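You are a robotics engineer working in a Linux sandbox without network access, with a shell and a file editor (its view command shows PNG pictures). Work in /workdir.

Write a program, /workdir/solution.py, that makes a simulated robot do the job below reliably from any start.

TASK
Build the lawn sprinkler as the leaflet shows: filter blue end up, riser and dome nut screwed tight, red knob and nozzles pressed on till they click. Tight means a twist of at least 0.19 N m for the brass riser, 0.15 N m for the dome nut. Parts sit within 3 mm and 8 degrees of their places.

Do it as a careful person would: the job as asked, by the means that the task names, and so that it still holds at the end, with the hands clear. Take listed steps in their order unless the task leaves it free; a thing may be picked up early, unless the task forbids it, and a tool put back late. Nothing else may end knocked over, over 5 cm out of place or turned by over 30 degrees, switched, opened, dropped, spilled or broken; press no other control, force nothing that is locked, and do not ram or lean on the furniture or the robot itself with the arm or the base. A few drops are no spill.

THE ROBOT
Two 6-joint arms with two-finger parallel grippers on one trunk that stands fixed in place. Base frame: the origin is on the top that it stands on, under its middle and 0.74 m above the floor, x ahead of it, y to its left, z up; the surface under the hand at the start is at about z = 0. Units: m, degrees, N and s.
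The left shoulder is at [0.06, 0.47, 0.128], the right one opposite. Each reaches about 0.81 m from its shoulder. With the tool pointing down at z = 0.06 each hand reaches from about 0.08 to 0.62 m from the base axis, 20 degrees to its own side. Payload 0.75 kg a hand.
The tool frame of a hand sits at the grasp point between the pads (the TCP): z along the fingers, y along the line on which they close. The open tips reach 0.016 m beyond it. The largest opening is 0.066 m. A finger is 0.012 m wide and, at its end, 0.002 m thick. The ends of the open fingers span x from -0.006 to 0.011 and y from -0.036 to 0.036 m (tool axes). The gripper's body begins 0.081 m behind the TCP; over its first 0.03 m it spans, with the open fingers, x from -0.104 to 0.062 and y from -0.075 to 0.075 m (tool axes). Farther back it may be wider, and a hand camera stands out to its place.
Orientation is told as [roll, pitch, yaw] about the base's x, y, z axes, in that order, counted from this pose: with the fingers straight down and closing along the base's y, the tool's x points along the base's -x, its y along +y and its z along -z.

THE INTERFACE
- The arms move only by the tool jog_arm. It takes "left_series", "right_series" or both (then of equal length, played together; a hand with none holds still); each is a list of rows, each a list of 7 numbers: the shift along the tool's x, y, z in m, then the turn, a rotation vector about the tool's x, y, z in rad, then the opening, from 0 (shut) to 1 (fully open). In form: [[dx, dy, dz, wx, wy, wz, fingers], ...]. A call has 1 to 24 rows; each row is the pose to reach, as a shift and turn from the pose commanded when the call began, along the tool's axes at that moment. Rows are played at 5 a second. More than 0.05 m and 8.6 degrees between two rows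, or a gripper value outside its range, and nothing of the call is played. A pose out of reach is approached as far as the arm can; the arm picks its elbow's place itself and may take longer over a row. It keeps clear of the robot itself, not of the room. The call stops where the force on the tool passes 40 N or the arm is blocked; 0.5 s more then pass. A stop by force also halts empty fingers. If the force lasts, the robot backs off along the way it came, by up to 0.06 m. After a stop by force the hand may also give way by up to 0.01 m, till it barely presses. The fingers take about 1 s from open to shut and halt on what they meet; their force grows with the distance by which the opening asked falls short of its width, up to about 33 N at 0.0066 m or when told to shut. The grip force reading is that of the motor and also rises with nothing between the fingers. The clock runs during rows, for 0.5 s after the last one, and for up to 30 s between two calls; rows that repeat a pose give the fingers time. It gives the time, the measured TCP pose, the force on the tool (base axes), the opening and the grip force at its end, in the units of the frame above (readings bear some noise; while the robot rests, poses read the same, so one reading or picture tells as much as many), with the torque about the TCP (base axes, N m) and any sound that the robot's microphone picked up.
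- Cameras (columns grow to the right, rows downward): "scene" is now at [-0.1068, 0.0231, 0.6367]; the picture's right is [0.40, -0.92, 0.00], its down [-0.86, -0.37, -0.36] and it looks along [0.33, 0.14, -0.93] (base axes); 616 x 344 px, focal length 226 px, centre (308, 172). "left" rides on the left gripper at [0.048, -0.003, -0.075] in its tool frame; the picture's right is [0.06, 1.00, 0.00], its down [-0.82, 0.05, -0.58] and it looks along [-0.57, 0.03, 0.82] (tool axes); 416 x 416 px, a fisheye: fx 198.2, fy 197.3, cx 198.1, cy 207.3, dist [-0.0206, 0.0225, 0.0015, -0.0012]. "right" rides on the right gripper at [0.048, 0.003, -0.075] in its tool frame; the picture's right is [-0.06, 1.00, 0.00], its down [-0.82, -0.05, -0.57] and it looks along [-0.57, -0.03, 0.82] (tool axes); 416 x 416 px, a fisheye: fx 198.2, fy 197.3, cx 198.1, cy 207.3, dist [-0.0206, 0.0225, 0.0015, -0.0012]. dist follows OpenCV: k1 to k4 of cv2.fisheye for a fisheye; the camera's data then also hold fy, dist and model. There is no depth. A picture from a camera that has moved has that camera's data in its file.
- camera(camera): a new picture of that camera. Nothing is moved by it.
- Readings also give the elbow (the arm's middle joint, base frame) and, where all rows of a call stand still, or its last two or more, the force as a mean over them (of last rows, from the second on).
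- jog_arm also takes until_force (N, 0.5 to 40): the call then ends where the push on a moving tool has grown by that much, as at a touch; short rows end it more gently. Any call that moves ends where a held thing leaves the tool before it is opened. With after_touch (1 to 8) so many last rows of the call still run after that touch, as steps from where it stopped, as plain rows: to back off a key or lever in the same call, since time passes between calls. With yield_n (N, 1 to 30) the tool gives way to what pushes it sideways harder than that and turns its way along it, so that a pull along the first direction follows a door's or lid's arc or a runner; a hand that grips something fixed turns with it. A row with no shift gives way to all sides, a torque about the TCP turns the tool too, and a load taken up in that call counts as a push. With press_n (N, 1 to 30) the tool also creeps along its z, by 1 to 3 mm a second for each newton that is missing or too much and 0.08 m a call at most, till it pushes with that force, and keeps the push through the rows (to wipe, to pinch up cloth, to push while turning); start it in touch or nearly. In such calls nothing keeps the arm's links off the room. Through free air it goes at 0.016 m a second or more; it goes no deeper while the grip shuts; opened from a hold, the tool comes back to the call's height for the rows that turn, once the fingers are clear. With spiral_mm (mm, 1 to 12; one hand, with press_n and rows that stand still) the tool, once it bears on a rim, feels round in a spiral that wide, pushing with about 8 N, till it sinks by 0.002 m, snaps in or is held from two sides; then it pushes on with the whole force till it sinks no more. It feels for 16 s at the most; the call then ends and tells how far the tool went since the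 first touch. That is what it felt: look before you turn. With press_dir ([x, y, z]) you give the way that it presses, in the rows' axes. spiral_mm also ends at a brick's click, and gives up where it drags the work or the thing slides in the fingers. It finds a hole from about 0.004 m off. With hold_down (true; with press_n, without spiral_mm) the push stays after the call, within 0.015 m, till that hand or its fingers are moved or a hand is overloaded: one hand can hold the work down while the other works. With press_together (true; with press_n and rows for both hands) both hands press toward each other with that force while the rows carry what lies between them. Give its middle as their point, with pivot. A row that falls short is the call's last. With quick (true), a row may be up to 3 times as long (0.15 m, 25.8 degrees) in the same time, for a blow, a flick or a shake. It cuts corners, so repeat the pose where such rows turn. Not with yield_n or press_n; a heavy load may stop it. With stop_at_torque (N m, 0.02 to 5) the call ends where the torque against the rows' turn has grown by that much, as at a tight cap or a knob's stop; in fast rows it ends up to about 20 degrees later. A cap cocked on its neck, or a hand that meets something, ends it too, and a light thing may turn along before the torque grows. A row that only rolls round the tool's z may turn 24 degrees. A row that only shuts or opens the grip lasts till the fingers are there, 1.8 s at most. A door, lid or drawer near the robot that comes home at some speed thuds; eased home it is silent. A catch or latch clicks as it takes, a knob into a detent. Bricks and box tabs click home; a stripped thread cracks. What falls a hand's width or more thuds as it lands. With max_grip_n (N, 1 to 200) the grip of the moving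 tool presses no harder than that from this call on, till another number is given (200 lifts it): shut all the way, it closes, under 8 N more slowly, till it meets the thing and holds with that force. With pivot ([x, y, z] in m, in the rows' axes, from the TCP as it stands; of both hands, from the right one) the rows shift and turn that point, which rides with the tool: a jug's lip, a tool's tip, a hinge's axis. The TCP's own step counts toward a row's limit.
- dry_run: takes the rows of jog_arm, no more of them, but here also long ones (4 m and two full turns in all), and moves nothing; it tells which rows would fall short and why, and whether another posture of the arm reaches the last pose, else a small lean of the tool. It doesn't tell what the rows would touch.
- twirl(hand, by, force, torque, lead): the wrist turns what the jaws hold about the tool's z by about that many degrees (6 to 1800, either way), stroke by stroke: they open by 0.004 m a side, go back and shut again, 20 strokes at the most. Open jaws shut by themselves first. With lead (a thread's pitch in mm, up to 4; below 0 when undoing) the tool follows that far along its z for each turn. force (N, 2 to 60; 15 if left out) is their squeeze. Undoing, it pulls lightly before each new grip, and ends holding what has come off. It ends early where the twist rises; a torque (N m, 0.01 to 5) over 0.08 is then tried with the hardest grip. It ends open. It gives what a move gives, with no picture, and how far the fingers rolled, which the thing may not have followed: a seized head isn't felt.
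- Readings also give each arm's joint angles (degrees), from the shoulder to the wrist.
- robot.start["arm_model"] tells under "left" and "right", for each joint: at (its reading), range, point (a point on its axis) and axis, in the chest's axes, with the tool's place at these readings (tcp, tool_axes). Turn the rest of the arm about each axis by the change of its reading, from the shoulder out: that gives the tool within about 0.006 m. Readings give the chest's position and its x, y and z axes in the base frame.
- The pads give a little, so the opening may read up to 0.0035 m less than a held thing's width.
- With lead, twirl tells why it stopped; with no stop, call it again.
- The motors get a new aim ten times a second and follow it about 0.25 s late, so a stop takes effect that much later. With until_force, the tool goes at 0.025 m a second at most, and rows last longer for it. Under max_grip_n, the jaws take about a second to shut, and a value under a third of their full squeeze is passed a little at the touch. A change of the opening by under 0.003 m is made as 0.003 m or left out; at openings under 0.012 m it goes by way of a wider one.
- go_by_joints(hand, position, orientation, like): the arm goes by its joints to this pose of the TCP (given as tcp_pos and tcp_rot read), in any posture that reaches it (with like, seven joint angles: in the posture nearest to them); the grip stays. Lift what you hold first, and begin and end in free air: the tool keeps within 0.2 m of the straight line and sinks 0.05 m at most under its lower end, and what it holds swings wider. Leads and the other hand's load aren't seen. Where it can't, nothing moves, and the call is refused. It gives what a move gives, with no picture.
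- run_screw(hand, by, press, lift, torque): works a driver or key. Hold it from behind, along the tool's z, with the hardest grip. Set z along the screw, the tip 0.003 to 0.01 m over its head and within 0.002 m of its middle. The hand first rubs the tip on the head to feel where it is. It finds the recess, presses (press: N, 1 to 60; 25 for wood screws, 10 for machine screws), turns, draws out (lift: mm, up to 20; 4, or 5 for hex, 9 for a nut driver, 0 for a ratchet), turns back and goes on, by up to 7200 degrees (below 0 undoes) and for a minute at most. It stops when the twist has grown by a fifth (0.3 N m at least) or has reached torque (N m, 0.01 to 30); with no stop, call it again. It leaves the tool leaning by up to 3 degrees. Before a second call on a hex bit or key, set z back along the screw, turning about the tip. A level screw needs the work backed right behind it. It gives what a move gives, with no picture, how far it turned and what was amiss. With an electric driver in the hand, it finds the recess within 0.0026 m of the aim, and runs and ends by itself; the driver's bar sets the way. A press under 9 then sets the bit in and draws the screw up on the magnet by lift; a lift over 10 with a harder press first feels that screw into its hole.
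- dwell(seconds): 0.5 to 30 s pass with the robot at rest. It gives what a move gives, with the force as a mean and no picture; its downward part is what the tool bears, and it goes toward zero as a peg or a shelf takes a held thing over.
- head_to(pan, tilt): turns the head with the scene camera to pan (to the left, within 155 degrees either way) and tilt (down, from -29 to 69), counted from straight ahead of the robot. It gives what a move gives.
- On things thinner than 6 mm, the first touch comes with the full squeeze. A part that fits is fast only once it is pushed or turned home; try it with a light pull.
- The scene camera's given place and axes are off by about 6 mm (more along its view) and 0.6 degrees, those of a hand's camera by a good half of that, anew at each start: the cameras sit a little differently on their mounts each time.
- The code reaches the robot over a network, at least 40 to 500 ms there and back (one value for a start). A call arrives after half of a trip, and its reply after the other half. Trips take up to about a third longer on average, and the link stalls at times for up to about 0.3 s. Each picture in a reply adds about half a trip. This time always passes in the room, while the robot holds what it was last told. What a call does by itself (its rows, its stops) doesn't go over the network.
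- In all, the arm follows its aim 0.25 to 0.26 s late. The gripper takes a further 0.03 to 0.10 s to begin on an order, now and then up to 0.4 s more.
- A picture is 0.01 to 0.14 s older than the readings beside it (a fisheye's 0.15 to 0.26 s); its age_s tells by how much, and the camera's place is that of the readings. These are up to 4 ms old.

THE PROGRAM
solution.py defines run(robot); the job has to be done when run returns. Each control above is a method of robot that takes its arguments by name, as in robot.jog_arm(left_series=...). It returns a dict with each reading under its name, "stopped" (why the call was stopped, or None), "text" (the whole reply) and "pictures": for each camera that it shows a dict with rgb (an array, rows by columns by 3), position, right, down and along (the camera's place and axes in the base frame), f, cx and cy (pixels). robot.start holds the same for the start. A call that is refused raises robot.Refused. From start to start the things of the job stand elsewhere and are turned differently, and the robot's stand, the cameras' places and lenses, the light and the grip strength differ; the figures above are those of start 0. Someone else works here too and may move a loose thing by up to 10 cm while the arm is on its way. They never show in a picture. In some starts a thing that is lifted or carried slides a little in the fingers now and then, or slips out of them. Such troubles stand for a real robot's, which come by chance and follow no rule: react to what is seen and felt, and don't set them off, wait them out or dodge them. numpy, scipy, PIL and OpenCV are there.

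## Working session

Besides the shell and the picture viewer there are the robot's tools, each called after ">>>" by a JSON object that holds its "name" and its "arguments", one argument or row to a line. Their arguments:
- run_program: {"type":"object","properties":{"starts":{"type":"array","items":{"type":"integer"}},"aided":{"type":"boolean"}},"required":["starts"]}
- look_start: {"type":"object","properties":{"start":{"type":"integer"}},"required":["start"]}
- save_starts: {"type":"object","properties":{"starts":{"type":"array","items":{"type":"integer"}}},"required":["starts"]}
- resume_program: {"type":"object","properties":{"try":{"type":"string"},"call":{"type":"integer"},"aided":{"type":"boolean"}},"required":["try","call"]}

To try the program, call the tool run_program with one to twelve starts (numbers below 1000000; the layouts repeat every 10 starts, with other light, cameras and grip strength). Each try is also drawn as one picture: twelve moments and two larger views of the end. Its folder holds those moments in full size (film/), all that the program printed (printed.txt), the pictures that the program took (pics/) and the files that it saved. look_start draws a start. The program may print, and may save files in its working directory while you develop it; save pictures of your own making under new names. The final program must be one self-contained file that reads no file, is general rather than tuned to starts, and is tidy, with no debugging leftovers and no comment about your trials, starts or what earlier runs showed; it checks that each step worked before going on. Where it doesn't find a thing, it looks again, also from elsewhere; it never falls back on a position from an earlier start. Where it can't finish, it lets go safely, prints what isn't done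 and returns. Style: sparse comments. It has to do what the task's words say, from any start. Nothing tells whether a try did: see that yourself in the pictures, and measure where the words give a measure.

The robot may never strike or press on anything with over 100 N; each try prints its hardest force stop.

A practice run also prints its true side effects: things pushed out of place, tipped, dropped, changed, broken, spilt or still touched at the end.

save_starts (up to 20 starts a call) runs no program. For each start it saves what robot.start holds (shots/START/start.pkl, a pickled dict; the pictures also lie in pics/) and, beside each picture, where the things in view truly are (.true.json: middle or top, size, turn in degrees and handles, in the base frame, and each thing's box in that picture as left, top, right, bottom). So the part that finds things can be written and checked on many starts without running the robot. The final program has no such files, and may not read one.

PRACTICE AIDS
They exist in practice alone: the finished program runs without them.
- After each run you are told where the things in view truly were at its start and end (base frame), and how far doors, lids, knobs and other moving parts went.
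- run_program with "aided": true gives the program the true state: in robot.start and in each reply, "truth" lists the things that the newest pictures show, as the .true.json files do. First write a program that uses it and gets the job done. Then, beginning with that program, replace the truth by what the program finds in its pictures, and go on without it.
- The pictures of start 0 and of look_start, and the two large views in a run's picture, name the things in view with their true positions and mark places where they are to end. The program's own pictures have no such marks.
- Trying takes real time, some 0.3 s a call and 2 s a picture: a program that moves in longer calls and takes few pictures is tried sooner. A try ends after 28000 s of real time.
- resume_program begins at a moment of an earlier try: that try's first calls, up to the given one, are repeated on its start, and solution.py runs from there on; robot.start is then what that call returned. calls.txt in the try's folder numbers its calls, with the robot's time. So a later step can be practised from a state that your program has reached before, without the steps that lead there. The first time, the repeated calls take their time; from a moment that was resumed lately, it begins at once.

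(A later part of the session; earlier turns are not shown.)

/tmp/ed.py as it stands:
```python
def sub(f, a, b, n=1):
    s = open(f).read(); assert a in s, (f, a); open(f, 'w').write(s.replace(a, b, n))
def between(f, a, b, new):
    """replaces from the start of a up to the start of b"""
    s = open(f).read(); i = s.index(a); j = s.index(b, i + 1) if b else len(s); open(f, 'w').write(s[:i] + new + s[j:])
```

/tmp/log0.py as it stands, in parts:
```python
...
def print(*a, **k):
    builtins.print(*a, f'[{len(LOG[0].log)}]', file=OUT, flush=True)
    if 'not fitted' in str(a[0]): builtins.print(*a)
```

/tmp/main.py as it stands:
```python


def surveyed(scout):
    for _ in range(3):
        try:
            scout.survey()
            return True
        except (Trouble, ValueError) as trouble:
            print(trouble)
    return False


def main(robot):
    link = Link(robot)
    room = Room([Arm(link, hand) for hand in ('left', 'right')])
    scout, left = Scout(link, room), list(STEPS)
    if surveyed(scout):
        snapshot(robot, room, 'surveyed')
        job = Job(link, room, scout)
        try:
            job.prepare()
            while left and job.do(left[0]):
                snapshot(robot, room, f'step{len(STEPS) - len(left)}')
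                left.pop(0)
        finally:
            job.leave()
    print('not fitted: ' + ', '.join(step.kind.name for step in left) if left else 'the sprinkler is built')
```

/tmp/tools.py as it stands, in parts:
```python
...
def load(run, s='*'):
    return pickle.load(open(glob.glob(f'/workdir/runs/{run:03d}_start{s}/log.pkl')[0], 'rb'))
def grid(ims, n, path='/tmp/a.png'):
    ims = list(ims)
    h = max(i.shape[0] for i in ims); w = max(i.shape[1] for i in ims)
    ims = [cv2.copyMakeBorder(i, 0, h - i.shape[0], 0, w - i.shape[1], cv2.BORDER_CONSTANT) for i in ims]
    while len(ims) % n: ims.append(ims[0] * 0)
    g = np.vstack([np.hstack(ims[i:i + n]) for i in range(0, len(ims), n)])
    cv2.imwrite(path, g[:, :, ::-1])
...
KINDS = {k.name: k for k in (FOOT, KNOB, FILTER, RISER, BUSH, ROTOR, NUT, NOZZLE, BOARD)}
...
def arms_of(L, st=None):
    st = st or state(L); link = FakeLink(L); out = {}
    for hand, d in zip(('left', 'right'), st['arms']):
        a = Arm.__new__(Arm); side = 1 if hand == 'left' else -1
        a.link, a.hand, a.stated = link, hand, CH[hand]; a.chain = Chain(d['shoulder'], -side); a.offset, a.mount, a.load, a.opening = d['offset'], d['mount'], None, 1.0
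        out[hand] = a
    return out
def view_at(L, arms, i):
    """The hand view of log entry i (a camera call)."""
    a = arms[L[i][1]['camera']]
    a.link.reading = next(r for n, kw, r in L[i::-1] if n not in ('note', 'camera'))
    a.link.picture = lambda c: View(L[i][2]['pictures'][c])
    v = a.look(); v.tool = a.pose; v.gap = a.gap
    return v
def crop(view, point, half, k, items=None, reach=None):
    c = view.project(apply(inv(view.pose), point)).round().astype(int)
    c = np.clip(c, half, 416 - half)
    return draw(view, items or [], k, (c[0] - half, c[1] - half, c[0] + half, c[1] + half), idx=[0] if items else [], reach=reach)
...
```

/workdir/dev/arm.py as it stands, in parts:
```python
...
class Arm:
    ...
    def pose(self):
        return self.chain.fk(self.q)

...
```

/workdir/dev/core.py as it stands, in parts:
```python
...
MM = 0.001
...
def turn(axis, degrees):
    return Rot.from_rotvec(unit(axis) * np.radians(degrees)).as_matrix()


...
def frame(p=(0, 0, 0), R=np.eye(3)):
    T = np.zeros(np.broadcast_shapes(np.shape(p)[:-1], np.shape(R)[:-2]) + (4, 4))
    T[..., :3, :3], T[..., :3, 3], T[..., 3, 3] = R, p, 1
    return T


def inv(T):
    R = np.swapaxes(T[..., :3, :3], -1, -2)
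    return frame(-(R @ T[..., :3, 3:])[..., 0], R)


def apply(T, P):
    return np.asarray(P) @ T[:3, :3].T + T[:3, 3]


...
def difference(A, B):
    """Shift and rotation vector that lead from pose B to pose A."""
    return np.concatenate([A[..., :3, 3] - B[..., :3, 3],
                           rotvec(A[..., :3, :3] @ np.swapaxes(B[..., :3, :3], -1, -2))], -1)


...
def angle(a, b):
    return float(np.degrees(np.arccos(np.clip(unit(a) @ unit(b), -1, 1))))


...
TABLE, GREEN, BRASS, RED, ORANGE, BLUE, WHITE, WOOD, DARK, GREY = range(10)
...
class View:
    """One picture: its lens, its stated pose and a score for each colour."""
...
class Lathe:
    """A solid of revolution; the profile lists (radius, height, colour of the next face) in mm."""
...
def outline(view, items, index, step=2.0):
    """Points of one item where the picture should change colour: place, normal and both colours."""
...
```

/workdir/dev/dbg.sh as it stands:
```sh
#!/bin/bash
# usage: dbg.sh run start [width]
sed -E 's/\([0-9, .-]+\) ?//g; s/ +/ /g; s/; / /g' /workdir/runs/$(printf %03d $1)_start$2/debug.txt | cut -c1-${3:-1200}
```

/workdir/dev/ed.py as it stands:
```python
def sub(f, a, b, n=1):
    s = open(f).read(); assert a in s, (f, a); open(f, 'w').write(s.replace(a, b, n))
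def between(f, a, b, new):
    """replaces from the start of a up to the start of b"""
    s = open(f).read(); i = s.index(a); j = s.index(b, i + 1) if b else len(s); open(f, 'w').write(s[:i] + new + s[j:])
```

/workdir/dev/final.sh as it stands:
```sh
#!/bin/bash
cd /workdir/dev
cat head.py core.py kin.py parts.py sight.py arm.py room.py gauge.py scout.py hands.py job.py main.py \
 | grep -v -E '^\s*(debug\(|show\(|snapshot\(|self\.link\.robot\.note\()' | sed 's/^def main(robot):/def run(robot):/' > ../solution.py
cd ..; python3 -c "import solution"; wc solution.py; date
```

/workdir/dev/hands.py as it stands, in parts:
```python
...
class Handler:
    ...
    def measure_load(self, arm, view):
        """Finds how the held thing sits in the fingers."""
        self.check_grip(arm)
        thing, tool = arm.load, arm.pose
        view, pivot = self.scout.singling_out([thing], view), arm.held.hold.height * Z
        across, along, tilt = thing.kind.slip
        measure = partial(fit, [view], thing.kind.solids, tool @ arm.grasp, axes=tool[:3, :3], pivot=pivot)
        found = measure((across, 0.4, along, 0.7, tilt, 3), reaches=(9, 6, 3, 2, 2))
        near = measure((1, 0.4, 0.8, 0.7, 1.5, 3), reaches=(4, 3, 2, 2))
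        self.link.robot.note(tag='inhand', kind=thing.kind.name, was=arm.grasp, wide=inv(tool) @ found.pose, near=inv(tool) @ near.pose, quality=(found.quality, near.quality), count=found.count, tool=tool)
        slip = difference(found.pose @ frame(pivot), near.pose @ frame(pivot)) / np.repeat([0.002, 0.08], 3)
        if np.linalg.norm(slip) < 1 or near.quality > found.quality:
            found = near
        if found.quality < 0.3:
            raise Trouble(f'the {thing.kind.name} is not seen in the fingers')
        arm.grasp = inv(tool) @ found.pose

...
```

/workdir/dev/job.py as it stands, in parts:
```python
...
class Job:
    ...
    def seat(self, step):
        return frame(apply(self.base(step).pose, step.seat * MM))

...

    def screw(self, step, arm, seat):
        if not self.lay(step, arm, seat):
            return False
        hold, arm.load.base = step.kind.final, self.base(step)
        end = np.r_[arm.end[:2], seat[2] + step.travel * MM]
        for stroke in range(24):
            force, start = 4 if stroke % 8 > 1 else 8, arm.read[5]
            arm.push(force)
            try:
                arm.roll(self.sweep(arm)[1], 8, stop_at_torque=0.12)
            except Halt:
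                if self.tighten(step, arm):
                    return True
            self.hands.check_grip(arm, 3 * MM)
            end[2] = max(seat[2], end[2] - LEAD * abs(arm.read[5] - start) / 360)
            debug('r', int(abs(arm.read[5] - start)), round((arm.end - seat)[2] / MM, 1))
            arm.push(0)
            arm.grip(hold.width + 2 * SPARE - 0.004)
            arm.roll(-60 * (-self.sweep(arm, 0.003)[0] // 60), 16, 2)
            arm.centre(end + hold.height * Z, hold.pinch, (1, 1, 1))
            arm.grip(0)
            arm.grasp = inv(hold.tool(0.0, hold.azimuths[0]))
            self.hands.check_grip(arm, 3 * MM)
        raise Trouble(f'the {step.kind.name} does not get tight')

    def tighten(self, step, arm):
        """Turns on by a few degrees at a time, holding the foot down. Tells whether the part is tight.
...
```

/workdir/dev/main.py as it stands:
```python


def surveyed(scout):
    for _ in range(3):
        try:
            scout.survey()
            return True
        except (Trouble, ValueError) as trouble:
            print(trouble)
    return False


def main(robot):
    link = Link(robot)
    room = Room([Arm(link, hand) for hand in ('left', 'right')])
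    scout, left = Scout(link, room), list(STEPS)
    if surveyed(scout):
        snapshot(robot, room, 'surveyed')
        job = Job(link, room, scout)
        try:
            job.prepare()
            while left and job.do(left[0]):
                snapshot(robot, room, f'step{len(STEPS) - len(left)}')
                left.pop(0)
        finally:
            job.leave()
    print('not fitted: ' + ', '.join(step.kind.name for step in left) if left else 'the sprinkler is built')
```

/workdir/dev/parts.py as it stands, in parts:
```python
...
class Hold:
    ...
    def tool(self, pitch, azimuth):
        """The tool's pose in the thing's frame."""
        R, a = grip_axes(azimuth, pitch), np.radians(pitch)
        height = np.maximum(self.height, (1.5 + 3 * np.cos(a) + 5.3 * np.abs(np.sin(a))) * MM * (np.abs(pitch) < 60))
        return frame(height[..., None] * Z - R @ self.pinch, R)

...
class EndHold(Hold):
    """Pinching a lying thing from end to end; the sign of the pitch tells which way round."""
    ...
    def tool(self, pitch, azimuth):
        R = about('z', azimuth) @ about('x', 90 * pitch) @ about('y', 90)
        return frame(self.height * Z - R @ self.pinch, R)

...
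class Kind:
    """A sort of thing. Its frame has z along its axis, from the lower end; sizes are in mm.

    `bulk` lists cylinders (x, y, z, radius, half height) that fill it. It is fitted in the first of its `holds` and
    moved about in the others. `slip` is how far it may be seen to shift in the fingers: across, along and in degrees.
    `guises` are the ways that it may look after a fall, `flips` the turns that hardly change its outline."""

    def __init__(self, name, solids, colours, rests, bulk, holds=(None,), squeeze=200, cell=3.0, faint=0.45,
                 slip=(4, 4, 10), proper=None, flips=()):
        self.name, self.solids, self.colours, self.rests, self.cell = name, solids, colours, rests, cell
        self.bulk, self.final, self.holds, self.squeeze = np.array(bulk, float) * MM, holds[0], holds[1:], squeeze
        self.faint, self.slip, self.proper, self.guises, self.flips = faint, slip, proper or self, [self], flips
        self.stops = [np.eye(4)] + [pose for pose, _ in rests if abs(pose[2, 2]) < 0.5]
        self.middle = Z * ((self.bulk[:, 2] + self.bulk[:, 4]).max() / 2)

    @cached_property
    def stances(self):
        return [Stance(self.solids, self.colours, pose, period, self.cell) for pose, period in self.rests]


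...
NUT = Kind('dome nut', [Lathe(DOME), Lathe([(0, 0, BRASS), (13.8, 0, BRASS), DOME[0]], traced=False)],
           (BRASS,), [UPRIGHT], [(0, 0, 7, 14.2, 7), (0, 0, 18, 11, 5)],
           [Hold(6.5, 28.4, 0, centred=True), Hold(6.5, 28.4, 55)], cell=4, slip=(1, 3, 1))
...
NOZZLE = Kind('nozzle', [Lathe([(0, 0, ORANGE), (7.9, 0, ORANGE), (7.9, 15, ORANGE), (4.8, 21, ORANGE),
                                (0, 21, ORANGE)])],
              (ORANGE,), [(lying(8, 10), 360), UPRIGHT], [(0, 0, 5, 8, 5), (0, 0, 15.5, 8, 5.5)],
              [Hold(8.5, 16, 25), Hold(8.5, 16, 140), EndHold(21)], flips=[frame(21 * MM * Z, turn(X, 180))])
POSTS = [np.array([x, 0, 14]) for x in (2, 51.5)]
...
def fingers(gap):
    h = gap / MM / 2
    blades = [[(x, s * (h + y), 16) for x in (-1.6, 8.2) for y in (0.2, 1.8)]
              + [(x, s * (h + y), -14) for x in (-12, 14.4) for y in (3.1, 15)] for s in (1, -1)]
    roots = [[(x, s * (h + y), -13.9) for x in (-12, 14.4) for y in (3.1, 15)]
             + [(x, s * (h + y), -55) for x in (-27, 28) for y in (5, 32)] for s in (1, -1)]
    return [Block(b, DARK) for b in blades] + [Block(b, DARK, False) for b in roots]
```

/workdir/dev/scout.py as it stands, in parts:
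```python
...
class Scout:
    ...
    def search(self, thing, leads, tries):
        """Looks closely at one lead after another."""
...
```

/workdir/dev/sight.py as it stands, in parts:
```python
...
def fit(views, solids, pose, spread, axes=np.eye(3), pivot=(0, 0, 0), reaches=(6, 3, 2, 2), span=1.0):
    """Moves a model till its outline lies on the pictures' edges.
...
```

```bash
cd /workdir/dev; export PYTHONPATH=$PYTHONPATH:.; cat > inh.py <<'EOF'
from tools import *
import sys, os
out = []
for run in sys.argv[1:]:
    for d in sorted(glob.glob(f'/workdir/runs/{int(run):03d}_start*')):
        if not os.path.exists(d + '/log.pkl'): continue
        try: L = pickle.load(open(d + '/log.pkl', 'rb'))
        except Exception: continue
        for i, (n, kw, r) in enumerate(L):
            if n == 'note' and kw['tag'] == 'inhand':
                j = next(j for j in range(i, 0, -1) if L[j][0] == 'camera')
                T = L[j][2].get('truth'); T = T if isinstance(T, list) else T['things']
                K = KINDS[kw['kind']]; mid = apply(kw['tool'] @ kw['near'], K.middle)
                c = [t for t in T if kw['kind'].split()[-1] in t['name']]
                t = min(c, key=lambda t: np.linalg.norm(t['centre'] - mid)) if c else None
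                out.append(dict(kw, dir=d, i=i, j=j, truth=t))
        del L
pickle.dump(out, open('/tmp/inh.pkl', 'wb'))
EOF
python3 inh.py 40 41 42 43 44; cat > /tmp/t.py <<'EOF'
from tools import *
R = pickle.load(open('/tmp/inh.pkl', 'rb')); print(len(R))
for k in R:
    K = KINDS[k['kind']]; piv = frame(K.final.height * Z)
    slip = difference(k['wide'] @ piv, k['near'] @ piv); s = np.linalg.norm(slip / np.repeat([0.002, 0.08], 3))
    if s > 1 and k['quality'][0] > k['quality'][1] - 0.03:
        tl = [round(angle((k['tool'] @ k[h])[:3, 2], Z)) for h in ('was', 'near', 'wide')]
        print(k['dir'][14:], k['j'], k['kind'], 'q wide/near', np.round(k['quality'], 2), 'slip', (slip[:3] * 1000).round(1), round(np.degrees(slip[4])), 'tilt was/near/wide', tl, 'true', k['truth'] and k['truth']['tilt'])
EOF
python3 /tmp/t.py
```

```text
620
041_start27 659 bush q wide/near [0.52 0.47] slip [ 1.4  0.  -2.6] -9 tilt was/near/wide [0, 1, 10] true 0
041_start27 1261 nozzle q wide/near [0.87 0.8 ] slip [ 0.8 -0.1 -0.8] 9 tilt was/near/wide [0, 2, 11] true 1
041_start27 1615 nozzle q wide/near [0.92 0.87] slip [ 1.1  0.1 -2.2] 3 tilt was/near/wide [0, 2, 4] true 0
041_start30 1186 nozzle q wide/near [0.97 0.96] slip [ 0.3 -0.  -0.4] 6 tilt was/near/wide [90, 89, 84] true 91
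041_start30 1233 nozzle q wide/near [0.95 0.84] slip [ 1.4  0.  -2.5] 8 tilt was/near/wide [0, 2, 9] true 1
041_start30 1547 nozzle q wide/near [0.9  0.74] slip [-0.2 -0.1  0.2] 8 tilt was/near/wide [90, 88, 80] true 89
041_start30 1589 nozzle q wide/near [0.93 0.88] slip [ 0.7 -0.1 -1.7] 2 tilt was/near/wide [0, 0, 2] true 0
041_start36 439 filter q wide/near [0.75 0.62] slip [ 0.9  0.1 -2. ] -10 tilt was/near/wide [0, 4, 13] true 0
041_start38 391 filter q wide/near [0.96 0.97] slip [ 0.4  0.  -0.1] 6 tilt was/near/wide [0, 0, 5] true 0
041_start38 1609 nozzle q wide/near [0.92 0.71] slip [ 1.5 -0.3 -2.5] 7 tilt was/near/wide [0, 5, 12] true 1
041_start38 1993 nozzle q wide/near [0.86 0.78] slip [ 0.7  0.2 -1.3] 3 tilt was/near/wide [0, 8, 11] true 1
041_start38 2037 nozzle q wide/near [0.95 0.92] slip [-0.9  0.   1.7] 2 tilt was/near/wide [0, 1, 3] true 0
042_start25 387 red knob q wide/near [0.93 0.87] slip [-0.8 -0.1  1. ] 6 tilt was/near/wide [0, 4, 10] true 11
042_start25 1146 dome nut q wide/near [0.83 0.8 ] slip [-1.9  0.1  6.5] -1 tilt was/near/wide [0, 2, 1] true 0
042_start25 1443 nozzle q wide/near [0.83 0.81] slip [ 0.9 -0.3 -2.1] 3 tilt was/near/wide [0, 2, 2] true 1
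042_start25 1671 nozzle q wide/near [0.8 0.8] slip [-1.7  0.3  3.2] 4 tilt was/near/wide [0, 1, 6] true 0
042_start31 1378 nozzle q wide/near [0.94 0.92] slip [ 0.  -0.  -0.7] 6 tilt was/near/wide [90, 92, 97] true 91
042_start31 1426 nozzle q wide/near [0.93 0.67] slip [ 1.6 -0.  -1.8] 13 tilt was/near/wide [0, 1, 14] true 1
042_start31 1614 nozzle q wide/near [0.89 0.78] slip [ 1.5  0.1 -1.2] 15 tilt was/near/wide [0, 2, 14] true 0
042_start32 361 filter q wide/near [0.85 0.81] slip [-1.6 -0.2  3.2] -5 tilt was/near/wide [0, 2, 6] true 0
042_start32 407 filter q wide/near [0.7  0.55] slip [ 2.4 -0.1 -3.7] -8 tilt was/near/wide [0, 3, 8] true 0
042_start32 940 bush q wide/near [0.78 0.61] slip [-2.2 -0.3  0. ] 12 tilt was/near/wide [0, 2, 13] true 1
042_start33 412 filter q wide/near [0.9  0.87] slip [ 1.   0.2 -1.9] -3 tilt was/near/wide [0, 2, 4] true 0
042_start33 454 filter q wide/near [0.54 0.49] slip [-1.   0.   1.9] 1 tilt was/near/wide [0, 1, 2] true 1
042_start33 581 riser q wide/near [0.62 0.63] slip [-5.8  0.1  2. ] -5 tilt was/near/wide [0, 3, 8] true 1
042_start33 1051 bush q wide/near [0.55 0.08] slip [ 5.2 -0.1 -0.3] 0 tilt was/near/wide [0, 0, 1] true 0
042_start33 1429 dome nut q wide/near [0.86 0.83] slip [-2.8 -0.   3.6] -1 tilt was/near/wide [1, 2, 1] true 5
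042_start33 1490 dome nut q wide/near [0.72 0.7 ] slip [-1.5 -0.   1.9] 0 tilt was/near/wide [0, 1, 1] true 0
042_start33 1814 nozzle q wide/near [0.65 0.6 ] slip [ 0.5  0.2 -2. ] -6 tilt was/near/wide [0, 1, 5] true 0
042_start33 1938 nozzle q wide/near [0.4  0.33] slip [-0.9  0.2  2.4] 0 tilt was/near/wide [0, 0, 0] true 0
042_start33 2148 nozzle q wide/near [0.72 0.53] slip [-1.1  0.1  3.5] 4 tilt was/near/wide [0, 0, 4] true 1
042_start34 379 filter q wide/near [0.7  0.69] slip [ 0.2  0.1 -0. ] 5 tilt was/near/wide [0, 2, 6] true 1
042_start34 769 bush q wide/near [0.49 0.45] slip [ 1.3 -0.2 -2.6] -9 tilt was/near/wide [0, 2, 11] true 1
042_start34 1688 nozzle q wide/near [0.88 0.86] slip [ 1.  -0.2 -2.1] 3 tilt was/near/wide [0, 4, 2] true 1
042_start34 1844 nozzle q wide/near [0.92 0.8 ] slip [ 2.1 -0.2 -3.1] 11 tilt was/near/wide [0, 5, 14] true 0
042_start37 616 riser q wide/near [0.61 0.62] slip [-5.  -0.   1.8] -5 tilt was/near/wide [0, 3, 7] true 0
042_start37 664 riser q wide/near [0.59 0.6 ] slip [-4.5 -0.1  1.5] -4 tilt was/near/wide [0, 1, 5] true 2
042_start37 714 riser q wide/near [0.59 0.6 ] slip [-4.4 -0.1  1.6] -4 tilt was/near/wide [0, 0, 4] true 2
042_start37 760 riser q wide/near [0.6  0.63] slip [-4.2 -0.   1.5] -4 tilt was/near/wide [0, 2, 2] true 5
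042_start37 1028 bush q wide/near [0.5  0.51] slip [ 0.7  0.  -1.9] -2 tilt was/near/wide [0, 2, 4] true 0
042_start37 1389 dome nut q wide/near [0.73 0.71] slip [-1.9 -0.1  2.5] 0 tilt was/near/wide [0, 0, 0] true 5
042_start37 1653 nozzle q wide/near [0.82 0.76] slip [ 0.7 -0.1 -0.9] 8 tilt was/near/wide [0, 3, 10] true 0
042_start37 1796 nozzle q wide/near [0.92 0.83] slip [ 1.4 -0.1 -3. ] 5 tilt was/near/wide [0, 6, 11] true 1
042_start39 253 nozzle q wide/near [0.98 0.97] slip [-0.   0.  -0.6] 4 tilt was/near/wide [90, 91, 96] true 90
042_start39 1814 nozzle q wide/near [0.94 0.85] slip [ 1.3  0.1 -2.1] 6 tilt was/near/wide [0, 6, 12] true 0
043_start40 1451 nozzle q wide/near [0.91 0.87] slip [-0.2  0.   1.7] -8 tilt was/near/wide [90, 91, 98] true 90
043_start40 1498 nozzle q wide/near [0.94 0.67] slip [ 0.8 -0.  -2.1] 4 tilt was/near/wide [0, 3, 5] true 1
043_start41 1644 nozzle q wide/near [0.89 0.75] slip [ 1.5  0.  -1.4] 14 tilt was/near/wide [0, 1, 13] true 0
043_start42 332 filter q wide/near [0.83 0.79] slip [-0.9 -0.1  1.8] -3 tilt was/near/wide [0, 2, 4] true 1
043_start42 1440 nozzle q wide/near [0.85 0.81] slip [ 1.4 -0.1 -1.3] 12 tilt was/near/wide [0, 1, 13] true 1
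043_start42 1604 nozzle q wide/near [0.97 0.97] slip [ 0.2  0.  -0.3] 5 tilt was/near/wide [90, 89, 84] true 90
043_start42 1724 nozzle q wide/near [0.78 0.75] slip [ 0.7 -0.  -1.8] 1 tilt was/near/wide [1, 1, 2] true 4
043_start43 2088 nozzle q wide/near [0.88 0.85] slip [ 0.7  0.  -1.7] 2 tilt was/near/wide [0, 3, 3] true 1
043_start43 2323 nozzle q wide/near [0.89 0.74] slip [-1.3  0.  -1.5] -21 tilt was/near/wide [0, 3, 23] true 26
043_start43 2754 nozzle q wide/near [0.85 0.81] slip [-0.  -0.   0.9] 6 tilt was/near/wide [0, 1, 6] true 0
043_start45 416 filter q wide/near [0.94 0.9 ] slip [-1.2 -0.2  2.1] 1 tilt was/near/wide [0, 0, 1] true 0
043_start45 605 riser q wide/near [0.69 0.46] slip [ 0.5 -0.1  3.6] 1 tilt was/near/wide [0, 2, 3] true 5
043_start45 1590 nozzle q wide/near [0.8  0.73] slip [-0.6 -0.1  2. ] 2 tilt was/near/wide [0, 0, 2] true 1
043_start45 1906 nozzle q wide/near [0.81 0.79] slip [-0.4  0.1  1.5] 3 tilt was/near/wide [0, 1, 3] true 1
043_start47 1393 nozzle q wide/near [0.96 0.96] slip [ 1.1 -0.  -2.3] 3 tilt was/near/wide [0, 1, 2] true 0
043_start47 1519 nozzle q wide/near [0.94 0.91] slip [ 1.2  0.  -1.2] 10 tilt was/near/wide [0, 1, 9] true 0
043_start48 583 riser q wide/near [0.51 0.53] slip [ 0.9 -0.3 -1.1] 5 tilt was/near/wide [0, 1, 6] true 1
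043_start48 1521 nozzle q wide/near [0.75 0.64] slip [ 0.9 -0.   0.7] 14 tilt was/near/wide [0, 0, 14] true 1
043_start48 1845 nozzle q wide/near [0.72 0.57] slip [ 1.6 -0.2 -1.1] 16 tilt was/near/wide [0, 1, 17] true 0
043_start49 475 filter q wide/near [0.91 0.89] slip [-0.7  0.2  1.5] 4 tilt was/near/wide [1, 1, 5] true 0
043_start49 491 filter q wide/near [0.98 0.95] slip [-1.5 -0.   2. ] -3 tilt was/near/wide [0, 0, 3] true 3
043_start49 583 filter q wide/near [0.91 0.93] slip [ 0.8 -0.  -1.5] -3 tilt was/near/wide [0, 0, 3] true 2
043_start49 1672 nozzle q wide/near [0.87 0.88] slip [ 0.6 -0.  -1.4] 4 tilt was/near/wide [90, 94, 98] true 98
043_start49 1846 nozzle q wide/near [0.86 0.73] slip [ 2.7 -0.2 -5.5] 5 tilt was/near/wide [1, 3, 8] true 5
043_start50 1188 nozzle q wide/near [0.98 0.9 ] slip [ 2.   0.  -1.9] 17 tilt was/near/wide [0, 1, 17] true 0
043_start50 1555 nozzle q wide/near [0.9 0.8] slip [-1.1  0.  -0.4] -14 tilt was/near/wide [0, 0, 14] true 14
043_start53 1532 nozzle q wide/near [0.99 0.99] slip [ 0.4 -0.  -0.6] 5 tilt was/near/wide [90, 89, 84] true 90
043_start53 1579 nozzle q wide/near [0.83 0.78] slip [ 1.6 -0.3 -3. ] 7 tilt was/near/wide [0, 5, 10] true 1
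043_start56 419 filter q wide/near [0.76 0.63] slip [ 2.   0.  -3.6] -5 tilt was/near/wide [0, 3, 7] true 0
043_start56 1164 dome nut q wide/near [0.75 0.72] slip [-2.8  0.1  4.1] 1 tilt was/near/wide [0, 1, 0] true 0
043_start56 1364 nozzle q wide/near [0.84 0.87] slip [ 0.9 -0.1 -1.8] 3 tilt was/near/wide [0, 4, 4] true 1
043_start56 1408 nozzle q wide/near [0.98 0.89] slip [-1.7  0.6  3.7] 3 tilt was/near/wide [0, 1, 4] true 0
043_start56 1546 nozzle q wide/near [0.98 0.97] slip [-1.   0.1  1.5] 4 tilt was/near/wide [90, 91, 95] true 90
044_start57 698 bush q wide/near [0.58 0.55] slip [ 1.3  0.1 -2.2] -11 tilt was/near/wide [0, 2, 13] true 0
044_start57 870 bush q wide/near [0.53 0.47] slip [ 1.7  0.  -2.7] -12 tilt was/near/wide [0, 1, 13] true 0
044_start57 1191 nozzle q wide/near [0.71 0.66] slip [-0.6 -0.   1.8] 2 tilt was/near/wide [0, 1, 2] true 0
044_start57 1333 nozzle q wide/near [0.83 0.62] slip [ 1.9  0.  -3.2] 7 tilt was/near/wide [0, 4, 11] true 1
044_start57 1509 nozzle q wide/near [0.89 0.7 ] slip [-1.8 -0.2  4.3] 0 tilt was/near/wide [0, 2, 2] true 1
044_start58 441 filter q wide/near [0.61 0.57] slip [-1.3  0.1  2.3] 1 tilt was/near/wide [0, 0, 1] true 0
044_start58 771 riser q wide/near [0.59 0.58] slip [-4.4  0.3  1.2] -5 tilt was/near/wide [1, 3, 8] true 1
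044_start58 1976 dome nut q wide/near [0.77 0.74] slip [-2.4 -0.   2.9] 1 tilt was/near/wide [0, 1, 1] true 1
044_start58 2212 nozzle q wide/near [0.7 0.7] slip [ 0.2  0.  -0.3] 6 tilt was/near/wide [90, 89, 83] true 90
044_start58 2261 nozzle q wide/near [0.78 0.69] slip [ 1.1  0.  -0.2] 15 tilt was/near/wide [1, 2, 16] true 1
044_start58 2664 nozzle q wide/near [0.61 0.54] slip [-1.2 -0.4  4.6] 13 tilt was/near/wide [0, 2, 13] true 0
044_start59 272 nozzle q wide/near [0.95 0.94] slip [ 0.2 -0.1 -1. ] 6 tilt was/near/wide [90, 91, 97] true 90
044_start59 499 filter q wide/near [0.89 0.87] slip [ 0.5  0.1 -0.5] -5 tilt was/near/wide [0, 1, 6] true 1
044_start59 1724 nozzle q wide/near [0.81 0.64] slip [ 1.3 -0.3 -4.4] -3 tilt was/near/wide [0, 3, 0] true 0
044_start59 1898 nozzle q wide/near [0.86 0.86] slip [ 0.6 -0.1 -1.5] 4 tilt was/near/wide [90, 92, 95] true 91
044_start59 1946 nozzle q wide/near [0.96 0.71] slip [ 1.8 -0.3 -3.4] 7 tilt was/near/wide [0, 5, 12] true 1
044_start61 461 filter q wide/near [0.98 0.98] slip [ 0.6  0.  -0.4] 5 tilt was/near/wide [0, 0, 5] true 2
044_start61 1576 nozzle q wide/near [0.96 0.99] slip [ 0.3 -0.2 -0.9] 5 tilt was/near/wide [90, 92, 97] true 89
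044_start61 1628 nozzle q wide/near [0.9  0.78] slip [ 1.3 -0.1 -2. ] 5 tilt was/near/wide [0, 4, 9] true 0
044_start61 1787 nozzle q wide/near [0.94 0.96] slip [ 0.8 -0.2 -1.5] 4 tilt was/near/wide [90, 92, 96] true 91
044_start61 1839 nozzle q wide/near [0.93 0.75] slip [ 2.  -0.2 -3.3] 6 tilt was/near/wide [0, 4, 10] true 0
044_start62 248 red knob q wide/near [0.94 0.92] slip [-0.8  0.   0.6] -7 tilt was/near/wide [0, 1, 8] true 1
044_start62 359 filter q wide/near [0.91 0.89] slip [-1.8 -0.2  3.7] -5 tilt was/near/wide [0, 0, 5] true 0
044_start62 1329 nozzle q wide/near [0.76 0.68] slip [ 1.4  0.  -2.9] 3 tilt was/near/wide [0, 6, 6] true 0
044_start62 1480 nozzle q wide/near [0.88 0.69] slip [-1.9 -0.1  5.5] 5 tilt was/near/wide [0, 1, 4] true 0
044_start62 1520 nozzle q wide/near [0.81 0.83] slip [-2.6 -0.1  4.5] 8 tilt was/near/wide [0, 2, 10] true 0
044_start62 1648 nozzle q wide/near [0.5  0.38] slip [-1.7 -0.5  3.8] -1 tilt was/near/wide [0, 0, 1] true 0
044_start64 333 filter q wide/near [0.99 0.81] slip [-1.7  0.5  4. ] 2 tilt was/near/wide [0, 2, 2] true 1
```

```bash
cd /workdir/dev; export PYTHONPATH=$PYTHONPATH:.; cat > inhset.py <<'EOF'
"""saves the in-hand pictures of aided runs as a small corpus"""
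from tools import *
R = pickle.load(open('/tmp/inh.pkl', 'rb')); out = []; last = None
for k in R:
    if k['dir'] != last: L = pickle.load(open(k['dir'] + '/log.pkl', 'rb')); arms = arms_of(L); last = k['dir']
    j = k['j']; a = arms[L[j][1]['camera']]
    rd = next(r for n, kw, r in L[j::-1] if n not in ('note', 'camera'))
    out.append(dict(k, pic=L[j][2]['pictures'][a.hand], mount=a.mount, gap=rd[a.hand + '_finger_gap']))
pickle.dump(out, open('inhand.pkl', 'wb'))
EOF
python3 inhset.py; ls -la inhand.pkl; cat > inhlib.py <<'EOF'
from tools import *
R = pickle.load(open('inhand.pkl', 'rb'))
def vw(k):
    v = View(k['pic']); v.pose = k['tool'] @ k['mount']; v.clutter = [(fingers(k['gap']), inv(k['mount']))]; return v
def get(d, j): return next(k for k in R if k['dir'].endswith(d) and k['j'] == j)
def tile(k, poses, half=42, z=4):
    v = vw(k); K = KINDS[k['kind']]; pt = apply(k['tool'] @ k['was'], K.final.height * Z)
    return [crop(v, pt, half, z)] + [crop(v, pt, half, z, [(K.solids, inv(v.pose) @ k['tool'] @ p)] + v.clutter, 2) for p in poses]
EOF
cat > /tmp/t.py <<'EOF'
from inhlib import *
ims = []
for d, j in (('042_start31', 1426), ('043_start50', 1188), ('044_start61', 1839)):
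    k = get(d, j); ims += tile(k, [k['was'], k['near'], k['wide']], 36, 4)
grid(ims, 4)
EOF
python3 /tmp/t.py
```

```text
-rw-r--r-- 1 agent agent 322773686 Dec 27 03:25 inhand.pkl
```

View /tmp/a.png

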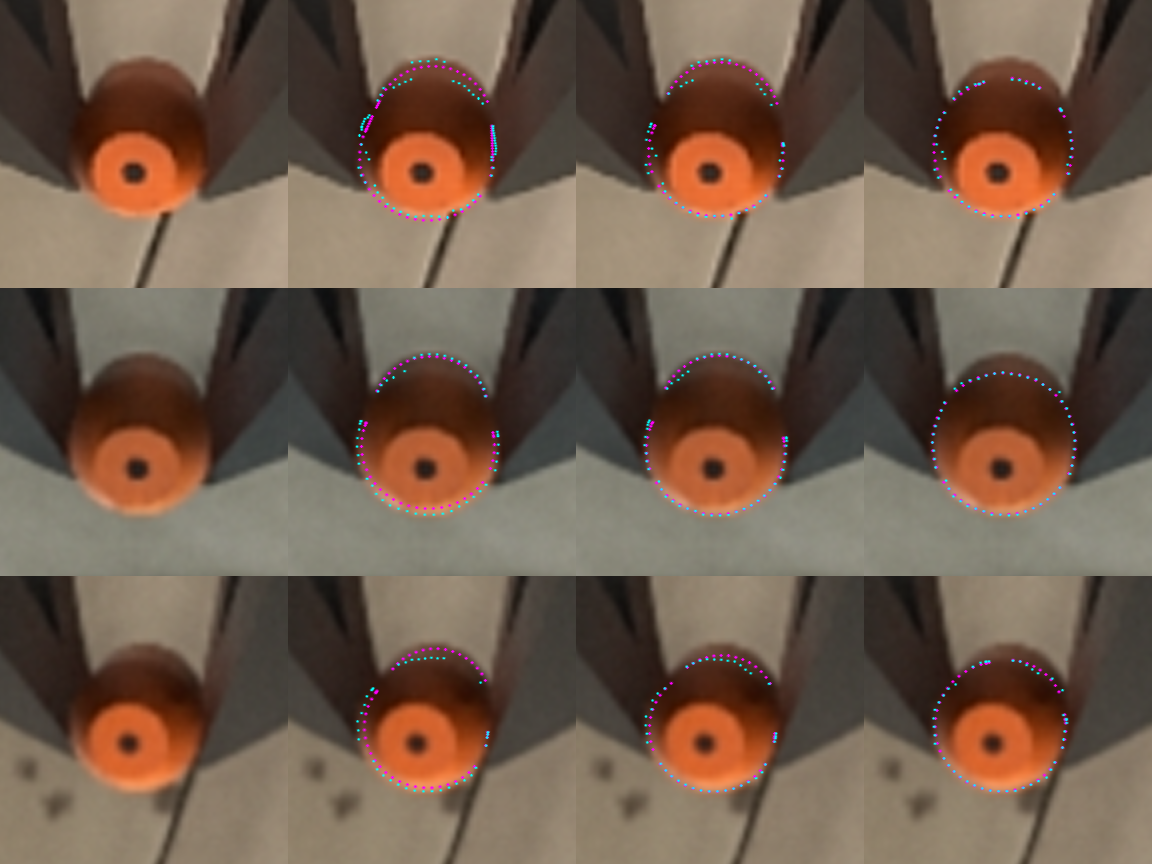

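```bash
cd /workdir/dev; export PYTHONPATH=$PYTHONPATH:.; cat > /tmp/t.py <<'EOF'
from inhlib import *
HOLE = [Lathe([(0, 0, ORANGE), (7.9, 0, ORANGE), (7.9, 15, ORANGE), (4.8, 21, ORANGE), (1.2, 21, DARK), (0, 21, DARK)])]
rows = []
for k in R:
    if k['kind'] != 'nozzle' or not k['truth']: continue
    v = vw(k); tool = k['tool']; piv = NOZZLE.final.height * Z
    if angle((tool @ k['was'])[:3, 2], Z) > 45: continue
    m = partial(fit, [v], HOLE, tool @ k['was'], axes=tool[:3, :3], pivot=piv)
    w = m((4, 0.4, 4, 0.7, 10, 3), reaches=(9, 6, 3, 2, 2)); n = m((1, 0.4, 0.8, 0.7, 1.5, 3), reaches=(4, 3, 2, 2))
    tl = [angle(p[:3, 2], Z) for p in (tool @ k['near'], tool @ k['wide'], n.pose, w.pose)]
    end = [(inv(tool) @ p)[:3, 3] - k['was'][:3, 3] for p in (tool @ k['near'], tool @ k['wide'], n.pose, w.pose)]
    rows.append([k['truth']['tilt'], *tl, *k['quality'], w.quality, n.quality, *[e[0] * 1000 for e in end]])
    if tl[3] > 8 or k['truth']['tilt'] > 4: print(k['dir'][14:], k['j'], np.round(rows[-1], 2))
A = np.array(rows); print(len(A), 'tilt err rms old near/wide, new near/wide', np.sqrt(((A[:, 1:5] - A[:, :1]) ** 2).mean(0)), 'q', A[:, 5:9].mean(0), 'end x', A[:, 9:].mean(0), A[:, 9:].std(0))
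EOF
python3 /tmp/t.py
```

```text
041_start27 1261 [ 1.    2.15 11.18  1.64 10.27  0.87  0.8   0.74  0.69 -0.35  1.27 -0.33  1.17]
042_start37 1653 [ 0.    2.6  10.44  1.48  8.68  0.82  0.76  0.67  0.62 -0.6   0.81 -0.04  0.52]
043_start43 2323 [26.    2.63 23.14  1.95 24.64  0.89  0.74  0.84  0.63 -0.18 -4.05 -0.58 -5.1 ]
043_start43 2341 [12.    9.62 10.15 11.64 12.47  0.95  0.95  0.94  0.94 -0.54 -0.78 -0.99 -1.77]
043_start49 1846 [5.   2.64 7.53 4.85 6.56 0.86 0.73 0.83 0.75 2.39 5.71 3.11 5.21]
043_start50 1494 [11.    0.31  2.44  5.1   8.69  0.88  0.9   0.92  0.85  0.66  1.28 -0.65 -1.48]
043_start50 1555 [14.    0.25 14.35  0.76 10.03  0.9   0.8   0.88  0.68  0.34 -2.57 -0.09 -2.65]
194 tilt err rms old near/wide, new near/wide [2.65 4.59 2.22 2.03] q [0.86 0.84 0.86 0.84] end x [ 0.07  0.36 -0.14 -0.29] [0.89 1.78 0.86 1.46]
```

```bash
cd /workdir/dev; export PYTHONPATH=$PYTHONPATH:.; head -c 1500 regress.py; ls *.pkl; cat > /tmp/e.py <<'EOF'
from ed import sub
sub('parts.py', """(4.8, 21, ORANGE),
                                (0, 21, ORANGE)])],""", """(4.8, 21, ORANGE),
                                (1.2, 21, DARK), (0, 21, DARK)])],""")
sub('hands.py', "or near.quality > found.quality:", "or near.quality > found.quality - 0.055:")
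EOF
python3 /tmp/e.py; cat > /tmp/t.py <<'EOF'
from tools import *
import os
OLD = [Lathe([(0, 0, ORANGE), (7.9, 0, ORANGE), (7.9, 15, ORANGE), (4.8, 21, ORANGE), (0, 21, ORANGE)])]
rows = []
for run, s in [(44, 57), (44, 58), (44, 59), (44, 60), (44, 61), (44, 62), (44, 64), (43, 40), (43, 43), (43, 45), (43, 48), (42, 33)]:
    L = load(run, str(s)); arms = arms_of(L)
    for i, (n, kw, r) in enumerate(L):
        if n == 'note' and kw['tag'] in ('refresh', 'spot') and kw['kind'] == 'nozzle' and kw['quality'] > 0.5:
            j = next(j for j in range(i, 0, -1) if L[j][0] == 'camera')
            if L[j][1]['camera'] == 'scene': continue
            v = view_at(L, arms, j); P = kw['pose']
            f = [fit([v], S, P, (6, 6, 0.5, 0.01, 0.01, 12), np.eye(3), NOZZLE.middle, (4, 3, 2, 2)) for S in (OLD, NOZZLE.solids)]
            rows.append([kw['tag'] == 'spot', P[2, 2] > 0.9, f[0].quality, f[1].quality, np.linalg.norm(f[0].pose[:3, 3] - f[1].pose[:3, 3]) * 1000])
    del L
A = np.array(rows)
for a in (0, 1):
    for b in (0, 1):
        B = A[(A[:, 0] == a) & (A[:, 1] == b)]
        if len(B): print('spot' if a else 'refresh', 'up' if b else 'lying', len(B), B[:, 2:].mean(0), np.percentile(B[:, 2:4], 3, axis=0), B[:, 4].max().round(1))
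EOF
python3 /tmp/t.py
```

```text
from tools import *
import sys
C=pickle.load(open('/tmp/corpus.pkl','rb')); rows=[]
for c in C:
    v=View(c['pic']); v.pose=c['cam']; v.clutter=[(fingers(c['gap']),inv(c['mount']))]; v.hide(fingers(c['gap']),c['tool']); k=KINDS[c['kind']]
    f=fit([v],k.solids,c['pose'],(6,6,.5,.01,.01,12),np.eye(3),k.middle,(8,5,3,2) if k is BOARD else (3,2,2))
    g=scan([v],k,apply(f.pose,k.middle),0.03,count=2)
    g=[s for s,p in g if np.linalg.norm((apply(p,k.middle)-apply(f.pose,k.middle))[:2])<0.012]
    rows.append((c['kind'],c['run'],c['j'],f.quality,showing(v,k.solids,f.pose,k.colours[0]),max(g+[0])))
for k in KINDS:
    a=np.array([r[3:] for r in rows if r[0]==k])
    if len(a): print(f'{k:9s}{len(a):3d}',' | '.join(n+' '+' '.join(f'{x:.2f}' for x in np.percentile(a[:,i],[0,5,20,50])) for i,n in enumerate(('qual','shown','score'))))
print([(r[1][-2:],r[2],round(r[3],2),round(r[5],2)) for r in rows if r[0]=='board' and min(r[3]-.05,r[5])<0.5])
inhand.pkl
layouts.pkl
refresh lying 120 [0.96 0.92 0.09] [0.83 0.75] 1.1
refresh up 78 [0.98 0.83 0.08] [0.94 0.68] 0.2
spot lying 463 [0.82 0.82 0.05] [0.48 0.48] 2.4
spot up 102 [0.66 0.54 0.06] [0.43 0.34] 0.4
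```

```bash
cd /workdir/dev; export PYTHONPATH=$PYTHONPATH:.; cat > /tmp/e.py <<'EOF'
from ed import sub
sub('parts.py', """                                (1.2, 21, DARK), (0, 21, DARK)])],""", """                                (0, 21, ORANGE)])],""")
sub('parts.py', """EndHold(21)], flips=[frame(21 * MM * Z, turn(X, 180))])""", """EndHold(21)], flips=[frame(21 * MM * Z, turn(X, 180))],
              details=[Lathe([(1.2, 21.02, DARK), (0, 21.02, DARK)])])""")
sub('parts.py', '''`flips` the turns that hardly change its outline."""''', '''`flips` the turns that hardly change its outline.
    `details` are solids too small to be seen but in the fingers."""''')
sub('parts.py', "proper=None, flips=()):", "proper=None, flips=(), details=()):")
sub('parts.py', """        self.stops = [""", """        self.close_up = [*solids, *details]
        self.stops = [""")
sub('hands.py', "partial(fit, [view], thing.kind.solids,", "partial(fit, [view], thing.kind.close_up,")
EOF
python3 /tmp/e.py; cat > /tmp/t.py <<'EOF'
from inhlib import *
rows = {}
for k in R:
    if not k['truth'] or k['kind'] == 'rotor': continue
    K = KINDS[k['kind']]; v = vw(k); tool = k['tool']; piv = K.final.height * Z; a, b, c = K.slip
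    m = partial(fit, [v], K.close_up, tool @ k['was'], axes=tool[:3, :3], pivot=piv)
    if K is NOZZLE:
        w = m((a, 0.4, b, 0.7, c, 3), reaches=(9, 6, 3, 2, 2)); n = m((1, 0.4, 0.8, 0.7, 1.5, 3), reaches=(4, 3, 2, 2))
        wp, npose, q = w.pose, n.pose, (w.quality, n.quality)
    else: wp, npose, q = tool @ k['wide'], tool @ k['near'], k['quality']
    def pick(wp, npose, q, margin):
        s = np.linalg.norm(difference(wp @ frame(piv), npose @ frame(piv)) / np.repeat([0.002, 0.08], 3))
        return npose if s < 1 or q[1] > q[0] - margin else wp
    old = pick(tool @ k['wide'], tool @ k['near'], k['quality'], 0); new = pick(wp, npose, q, 0.055)
    t = k['truth']['tilt']
    if K is NUT and t > 30: continue
    e = [abs(angle(p[:3, 2], Z) - t) for p in (old, new)]
    rows.setdefault(k['kind'], []).append(e + [max(q)])
    if e[1] > 6: print(k['dir'][14:], k['j'], k['kind'], t, np.round(e), np.round(q, 2))
for n, A in rows.items(): A = np.array(A); print(n, len(A), 'rms', np.sqrt((A[:, :2] ** 2).mean(0)), '>6:', (A[:, :2] > 6).sum(0), 'minq', A[:, 2].min().round(2))
EOF
python3 /tmp/t.py
```

```text
041_start30 889 bush 14 [10. 10.] [0.7  0.66]
041_start30 1547 nozzle 89 [9. 9.] [0.9  0.74]
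041_start36 439 filter 0 [13. 13.] [0.75 0.62]
042_start32 407 filter 0 [8. 8.] [0.7  0.55]
042_start32 940 bush 1 [12. 12.] [0.78 0.61]
043_start56 419 filter 0 [7. 7.] [0.76 0.63]
044_start57 870 bush 0 [13. 13.] [0.53 0.47]
044_start58 996 riser 7 [7. 7.] [0.64 0.65]
044_start61 481 filter 7 [7. 7.] [0.98 0.99]
nozzle 259 rms [4.09 1.4 ] >6: [32  1] minq 0.39
red knob 41 rms [1.5  1.03] >6: [1 0] minq 0.71
filter 49 rms [3.36 2.86] >6: [4 4] minq 0.54
riser 93 rms [2.14 2.04] >6: [2 1] minq 0.53
bush 89 rms [3.23 2.56] >6: [6 3] minq 0.37
dome nut 52 rms [1.14 1.09] >6: [0 0] minq 0.61
```

```bash
cd /workdir/dev; for r in 41 42 43 44; do for d in ../runs/0${r}_start*; do s=${d##*start}; ./dbg.sh $r $s 9000 2>/dev/null | python3 -c "
import sys,re
for l in sys.stdin:
    if ' r ' not in l or not re.search(r'\d:-?\d', l): continue
    k = 'riser' if 'riser' in l[-60:] else 'nut'
    t = l[l.rfind('gate'):] if 'gate' in l else l
    seq = re.findall(r'r (\d+) (-?[\d.]+)|((?:-?\d+:-?[\d.]+ )+)', t)
    o = [a if a else '<%d %.2f>' % (len(c.split()), max(float(x.split(':')[1]) for x in c.split())) for a, b, c in seq]
    f = re.findall(r'(?:left|felt) \[([^\]]*)\]', t)
    print('$s', k, '[%s]' % (f[-1] if f else ''), ' '.join(o), re.findall(r'rise (\S+)', t))
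"; done; done | sort -k2,2 -s | cut -c1-150
```

```text
27 nut [0.4 0.2 5.5] 9 299 299 299 299 299 299 299 <4 0.29> ['-1.2']
30 nut [1.1 0.2 4.3] 244 299 299 299 299 299 299 <1 0.29> ['-0.5']
38 nut [ 0.5 -0.3 5.1] 249 304 299 299 299 304 298 <1 0.31> ['-0.6']
25 nut [-0.4 -1.3 6.4] 254 299 304 299 299 299 299 <25 0.27> 183 <13 0.30> ['-0.1']
31 nut [ 0. -0.5 3.4] 279 299 299 299 299 304 299 <13 0.32> ['0.1']
32 nut [-0.7 -0.1 4.7] 79 304 299 299 299 299 299 <1 0.29> ['-1.0']
33 nut [-1.1 0.2 2.2] 249 299 299 299 304 299 299 <9 0.31> ['-0.9']
34 nut [-2.5 -0.7 4.4] 14 299 299 299 299 299 298 298 <8 0.31> ['0.2']
37 nut [ 0.5 -0.9 4.8] 54 299 299 299 299 299 304 297 <1 0.31> ['-0.9']
39 nut [-0.2 -2.2 4.3] 294 299 299 299 304 299 299 <3 0.29> ['0.1']
46 nut [-0.1 -0.7 7.5] 309 299 299 299 299 304 299 <3 0.30> ['-0.0']
40 nut [ 0. -0.2 5.1] 244 299 299 299 304 299 299 <8 0.29> ['-0.9']
41 nut [-0.6 0.2 4.8] 234 299 304 299 299 298 304 <16 0.30> ['-0.2']
42 nut [0. 0.9 3. ] 19 299 299 299 299 299 298 304 <15 0.32> ['-1.3']
43 nut [0.9 0.2 8. ] 0 294 299 299 299 299 299 299 <22 0.29> ['0.4']
45 nut [-1.3 -0.6 1.8] 304 299 299 299 304 299 299 <18 0.33> ['-2.1']
47 nut [1.2 0.1 3. ] 64 304 299 299 299 299 299 <4 0.25> 299 <2 0.31> ['-0.2']
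48 nut [0.7 0.9 4.1] 289 299 299 299 299 299 299 <1 0.32> ['-0.6']
49 nut [-1.7 -2.4 6. ] 254 299 299 299 299 304 299 <6 0.30> ['0.2']
50 nut [ 0.5 -0.4 5.7] 294 299 299 304 299 299 299 <15 0.32> ['-0.1']
53 nut [-0.1 0.5 4.3] 39 299 299 299 299 299 299 299 <8 0.26> ['0.6']
56 nut [0.4 0.8 5.3] 289 299 299 299 299 299 299 <2 0.32> ['-1.6']
57 nut [-1.1 0.6 5.6] 114 299 299 299 299 299 299 <1 0.31> ['-0.7']
58 nut [ 1.1 -0.7 4.6] 169 299 299 299 304 299 298 <1 0.33> ['-0.2']
59 nut [-1.2 -1.3 5.3] 274 298 299 298 299 304 299 <17 0.30> ['0.6']
60 nut [0.4 0.2 6. ] 314 299 299 299 304 298 299 <6 0.30> ['-0.8']
61 nut [-0.2 -0.3 4.9] 234 299 304 299 299 299 304 <19 0.32> ['-0.4']
62 nut [0.8 0.2 3.5] 69 299 299 304 299 299 299 <1 0.35> ['-0.9']
64 nut [ 1. -0.2 6.3] 14 299 299 299 299 299 299 299 <2 0.30> ['1.0']
27 riser [-0.4 -0. 5.2] 4 299 304 299 <1 0.36> ['-0.7']
30 riser [-0.1 -0.3 6. ] 314 299 299 <1 0.38> ['-0.5']
38 riser [ 2.4 -0.4 5.8] 184 299 299 <25 0.29> 151 <4 0.38> ['-0.2']
25 riser [ 0.6 -0.8 6.1] 184 299 299 <1 0.38> ['1.1']
31 riser [-0.2 0.1 7. ] 175 299 299 <1 0.39> ['-0.5']
32 riser [-0. 0.4 6.5] 0 299 299 299 <1 0.42> ['0.3']
33 riser [0.4 1.1 5.2] 289 299 299 <1 0.39> ['0.5']
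34 riser [-0. 0.2 5.7] 294 299 299 <3 0.42> ['0.0']
37 riser [ 0.1 -0. 5.8] 4 <25 0.32> 136 <25 0.32> 128 <25 0.24> 114 284 299 <9 0.40> ['0.2']
39 riser [-0.4 -0.1 5.3] 294 298 298 <5 0.37> ['-0.4']
46 riser [ 0. -0.9 5.8] 189 299 299 <1 0.37> ['-0.4']
40 riser [ 0.9 -0.2 5.4] 194 299 299 <1 0.42> ['-0.7']
41 riser [-0.1 0.1 6. ] 234 299 299 <2 0.41> ['0.6']
42 riser [2.4 1.5 6.6] 119 <25 0.24> 110 <25 0.24> 135 294 299 <1 0.52> ['0.1']
43 riser [0.2 0.1 6.1] 289 299 299 <2 0.37> ['-0.3']
45 riser [ 0.1 -0.4 5.2] 304 299 304 <1 0.38> ['-0.2']
47 riser [0.3 0.4 7.1] 9 299 299 304 <4 0.38> ['-0.5']
48 riser [ 0.7 -0.2 7.1] 179 299 299 <1 0.38> ['0.3']
49 riser [-2.3 2. 6.4] 294 299 304 <1 0.37> ['-0.3']
50 riser [ 0.3 -0.4 6. ] 194 299 299 <2 0.38> ['-0.5']
53 riser [-0.3 -0. 5.8] 49 299 299 299 <1 0.37> ['0.1']
56 riser [ 0.8 -0.6 4.5] 249 299 299 <3 0.38> ['-0.8']
57 riser [0. 0.4 4.9] 124 299 303 299 <8 0.40> ['-0.0']
58 riser [3.9 0.7 5.9] <25 0.33> 69 <25 0.31> 119 <25 0.26> 121 284 <25 0.32> 219 259 <2 0.43> ['-0.5']
59 riser [ 0.1 -0.4 5.3] 284 299 299 <1 0.41> ['-0.9']
60 riser [ 1. -0.2 5.6] 254 299 299 <1 0.37> ['-0.2']
61 riser [0.3 0.1 6.4] 174 299 300 299 <4 0.37> ['-0.9']
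62 riser [0.3 0.2 5.2] 59 299 299 298 <1 0.42> ['-0.0']
64 riser [ 1.3 -1. 6.3] 174 299 299 <1 0.39> ['0.5']
```

```bash
cd /workdir/dev; export PYTHONPATH=$PYTHONPATH:.; cat > /tmp/e.py <<'EOF'
from ed import sub
sub('job.py', """    def screw(self, step, arm, seat):
        if not""", """    def screw(self, step, arm, seat):
        \"\"\"Turning off the axis also raises the twist, so a part counts as tight only when a second grip finds it so.\"\"\"
        if not""")
sub('job.py', """        end = np.r_[arm.end[:2], seat[2] + step.travel * MM]
""", """        end, tight = np.r_[arm.end[:2], seat[2] + step.travel * MM], 0
""")
sub('job.py', """stop_at_torque=0.12)
            except Halt:
                if self.tighten(step, arm):
                    return True
""", """stop_at_torque=0.12)
                tight = 0
            except Halt:
                tight += self.tighten(step, arm)
            if tight == 2:
                return True
""")
EOF
python3 /tmp/e.py; ./final.sh; awk 'length > 120 {print NR": "$0}' ../solution.py; ./mk.sh main.py; rm -rf ../runs/03[0-9]_start*/pics; rm inhand.pkl
```

```text
  2204  13306 107910 solution.py
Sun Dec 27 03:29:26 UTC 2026
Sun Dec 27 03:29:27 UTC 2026
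```

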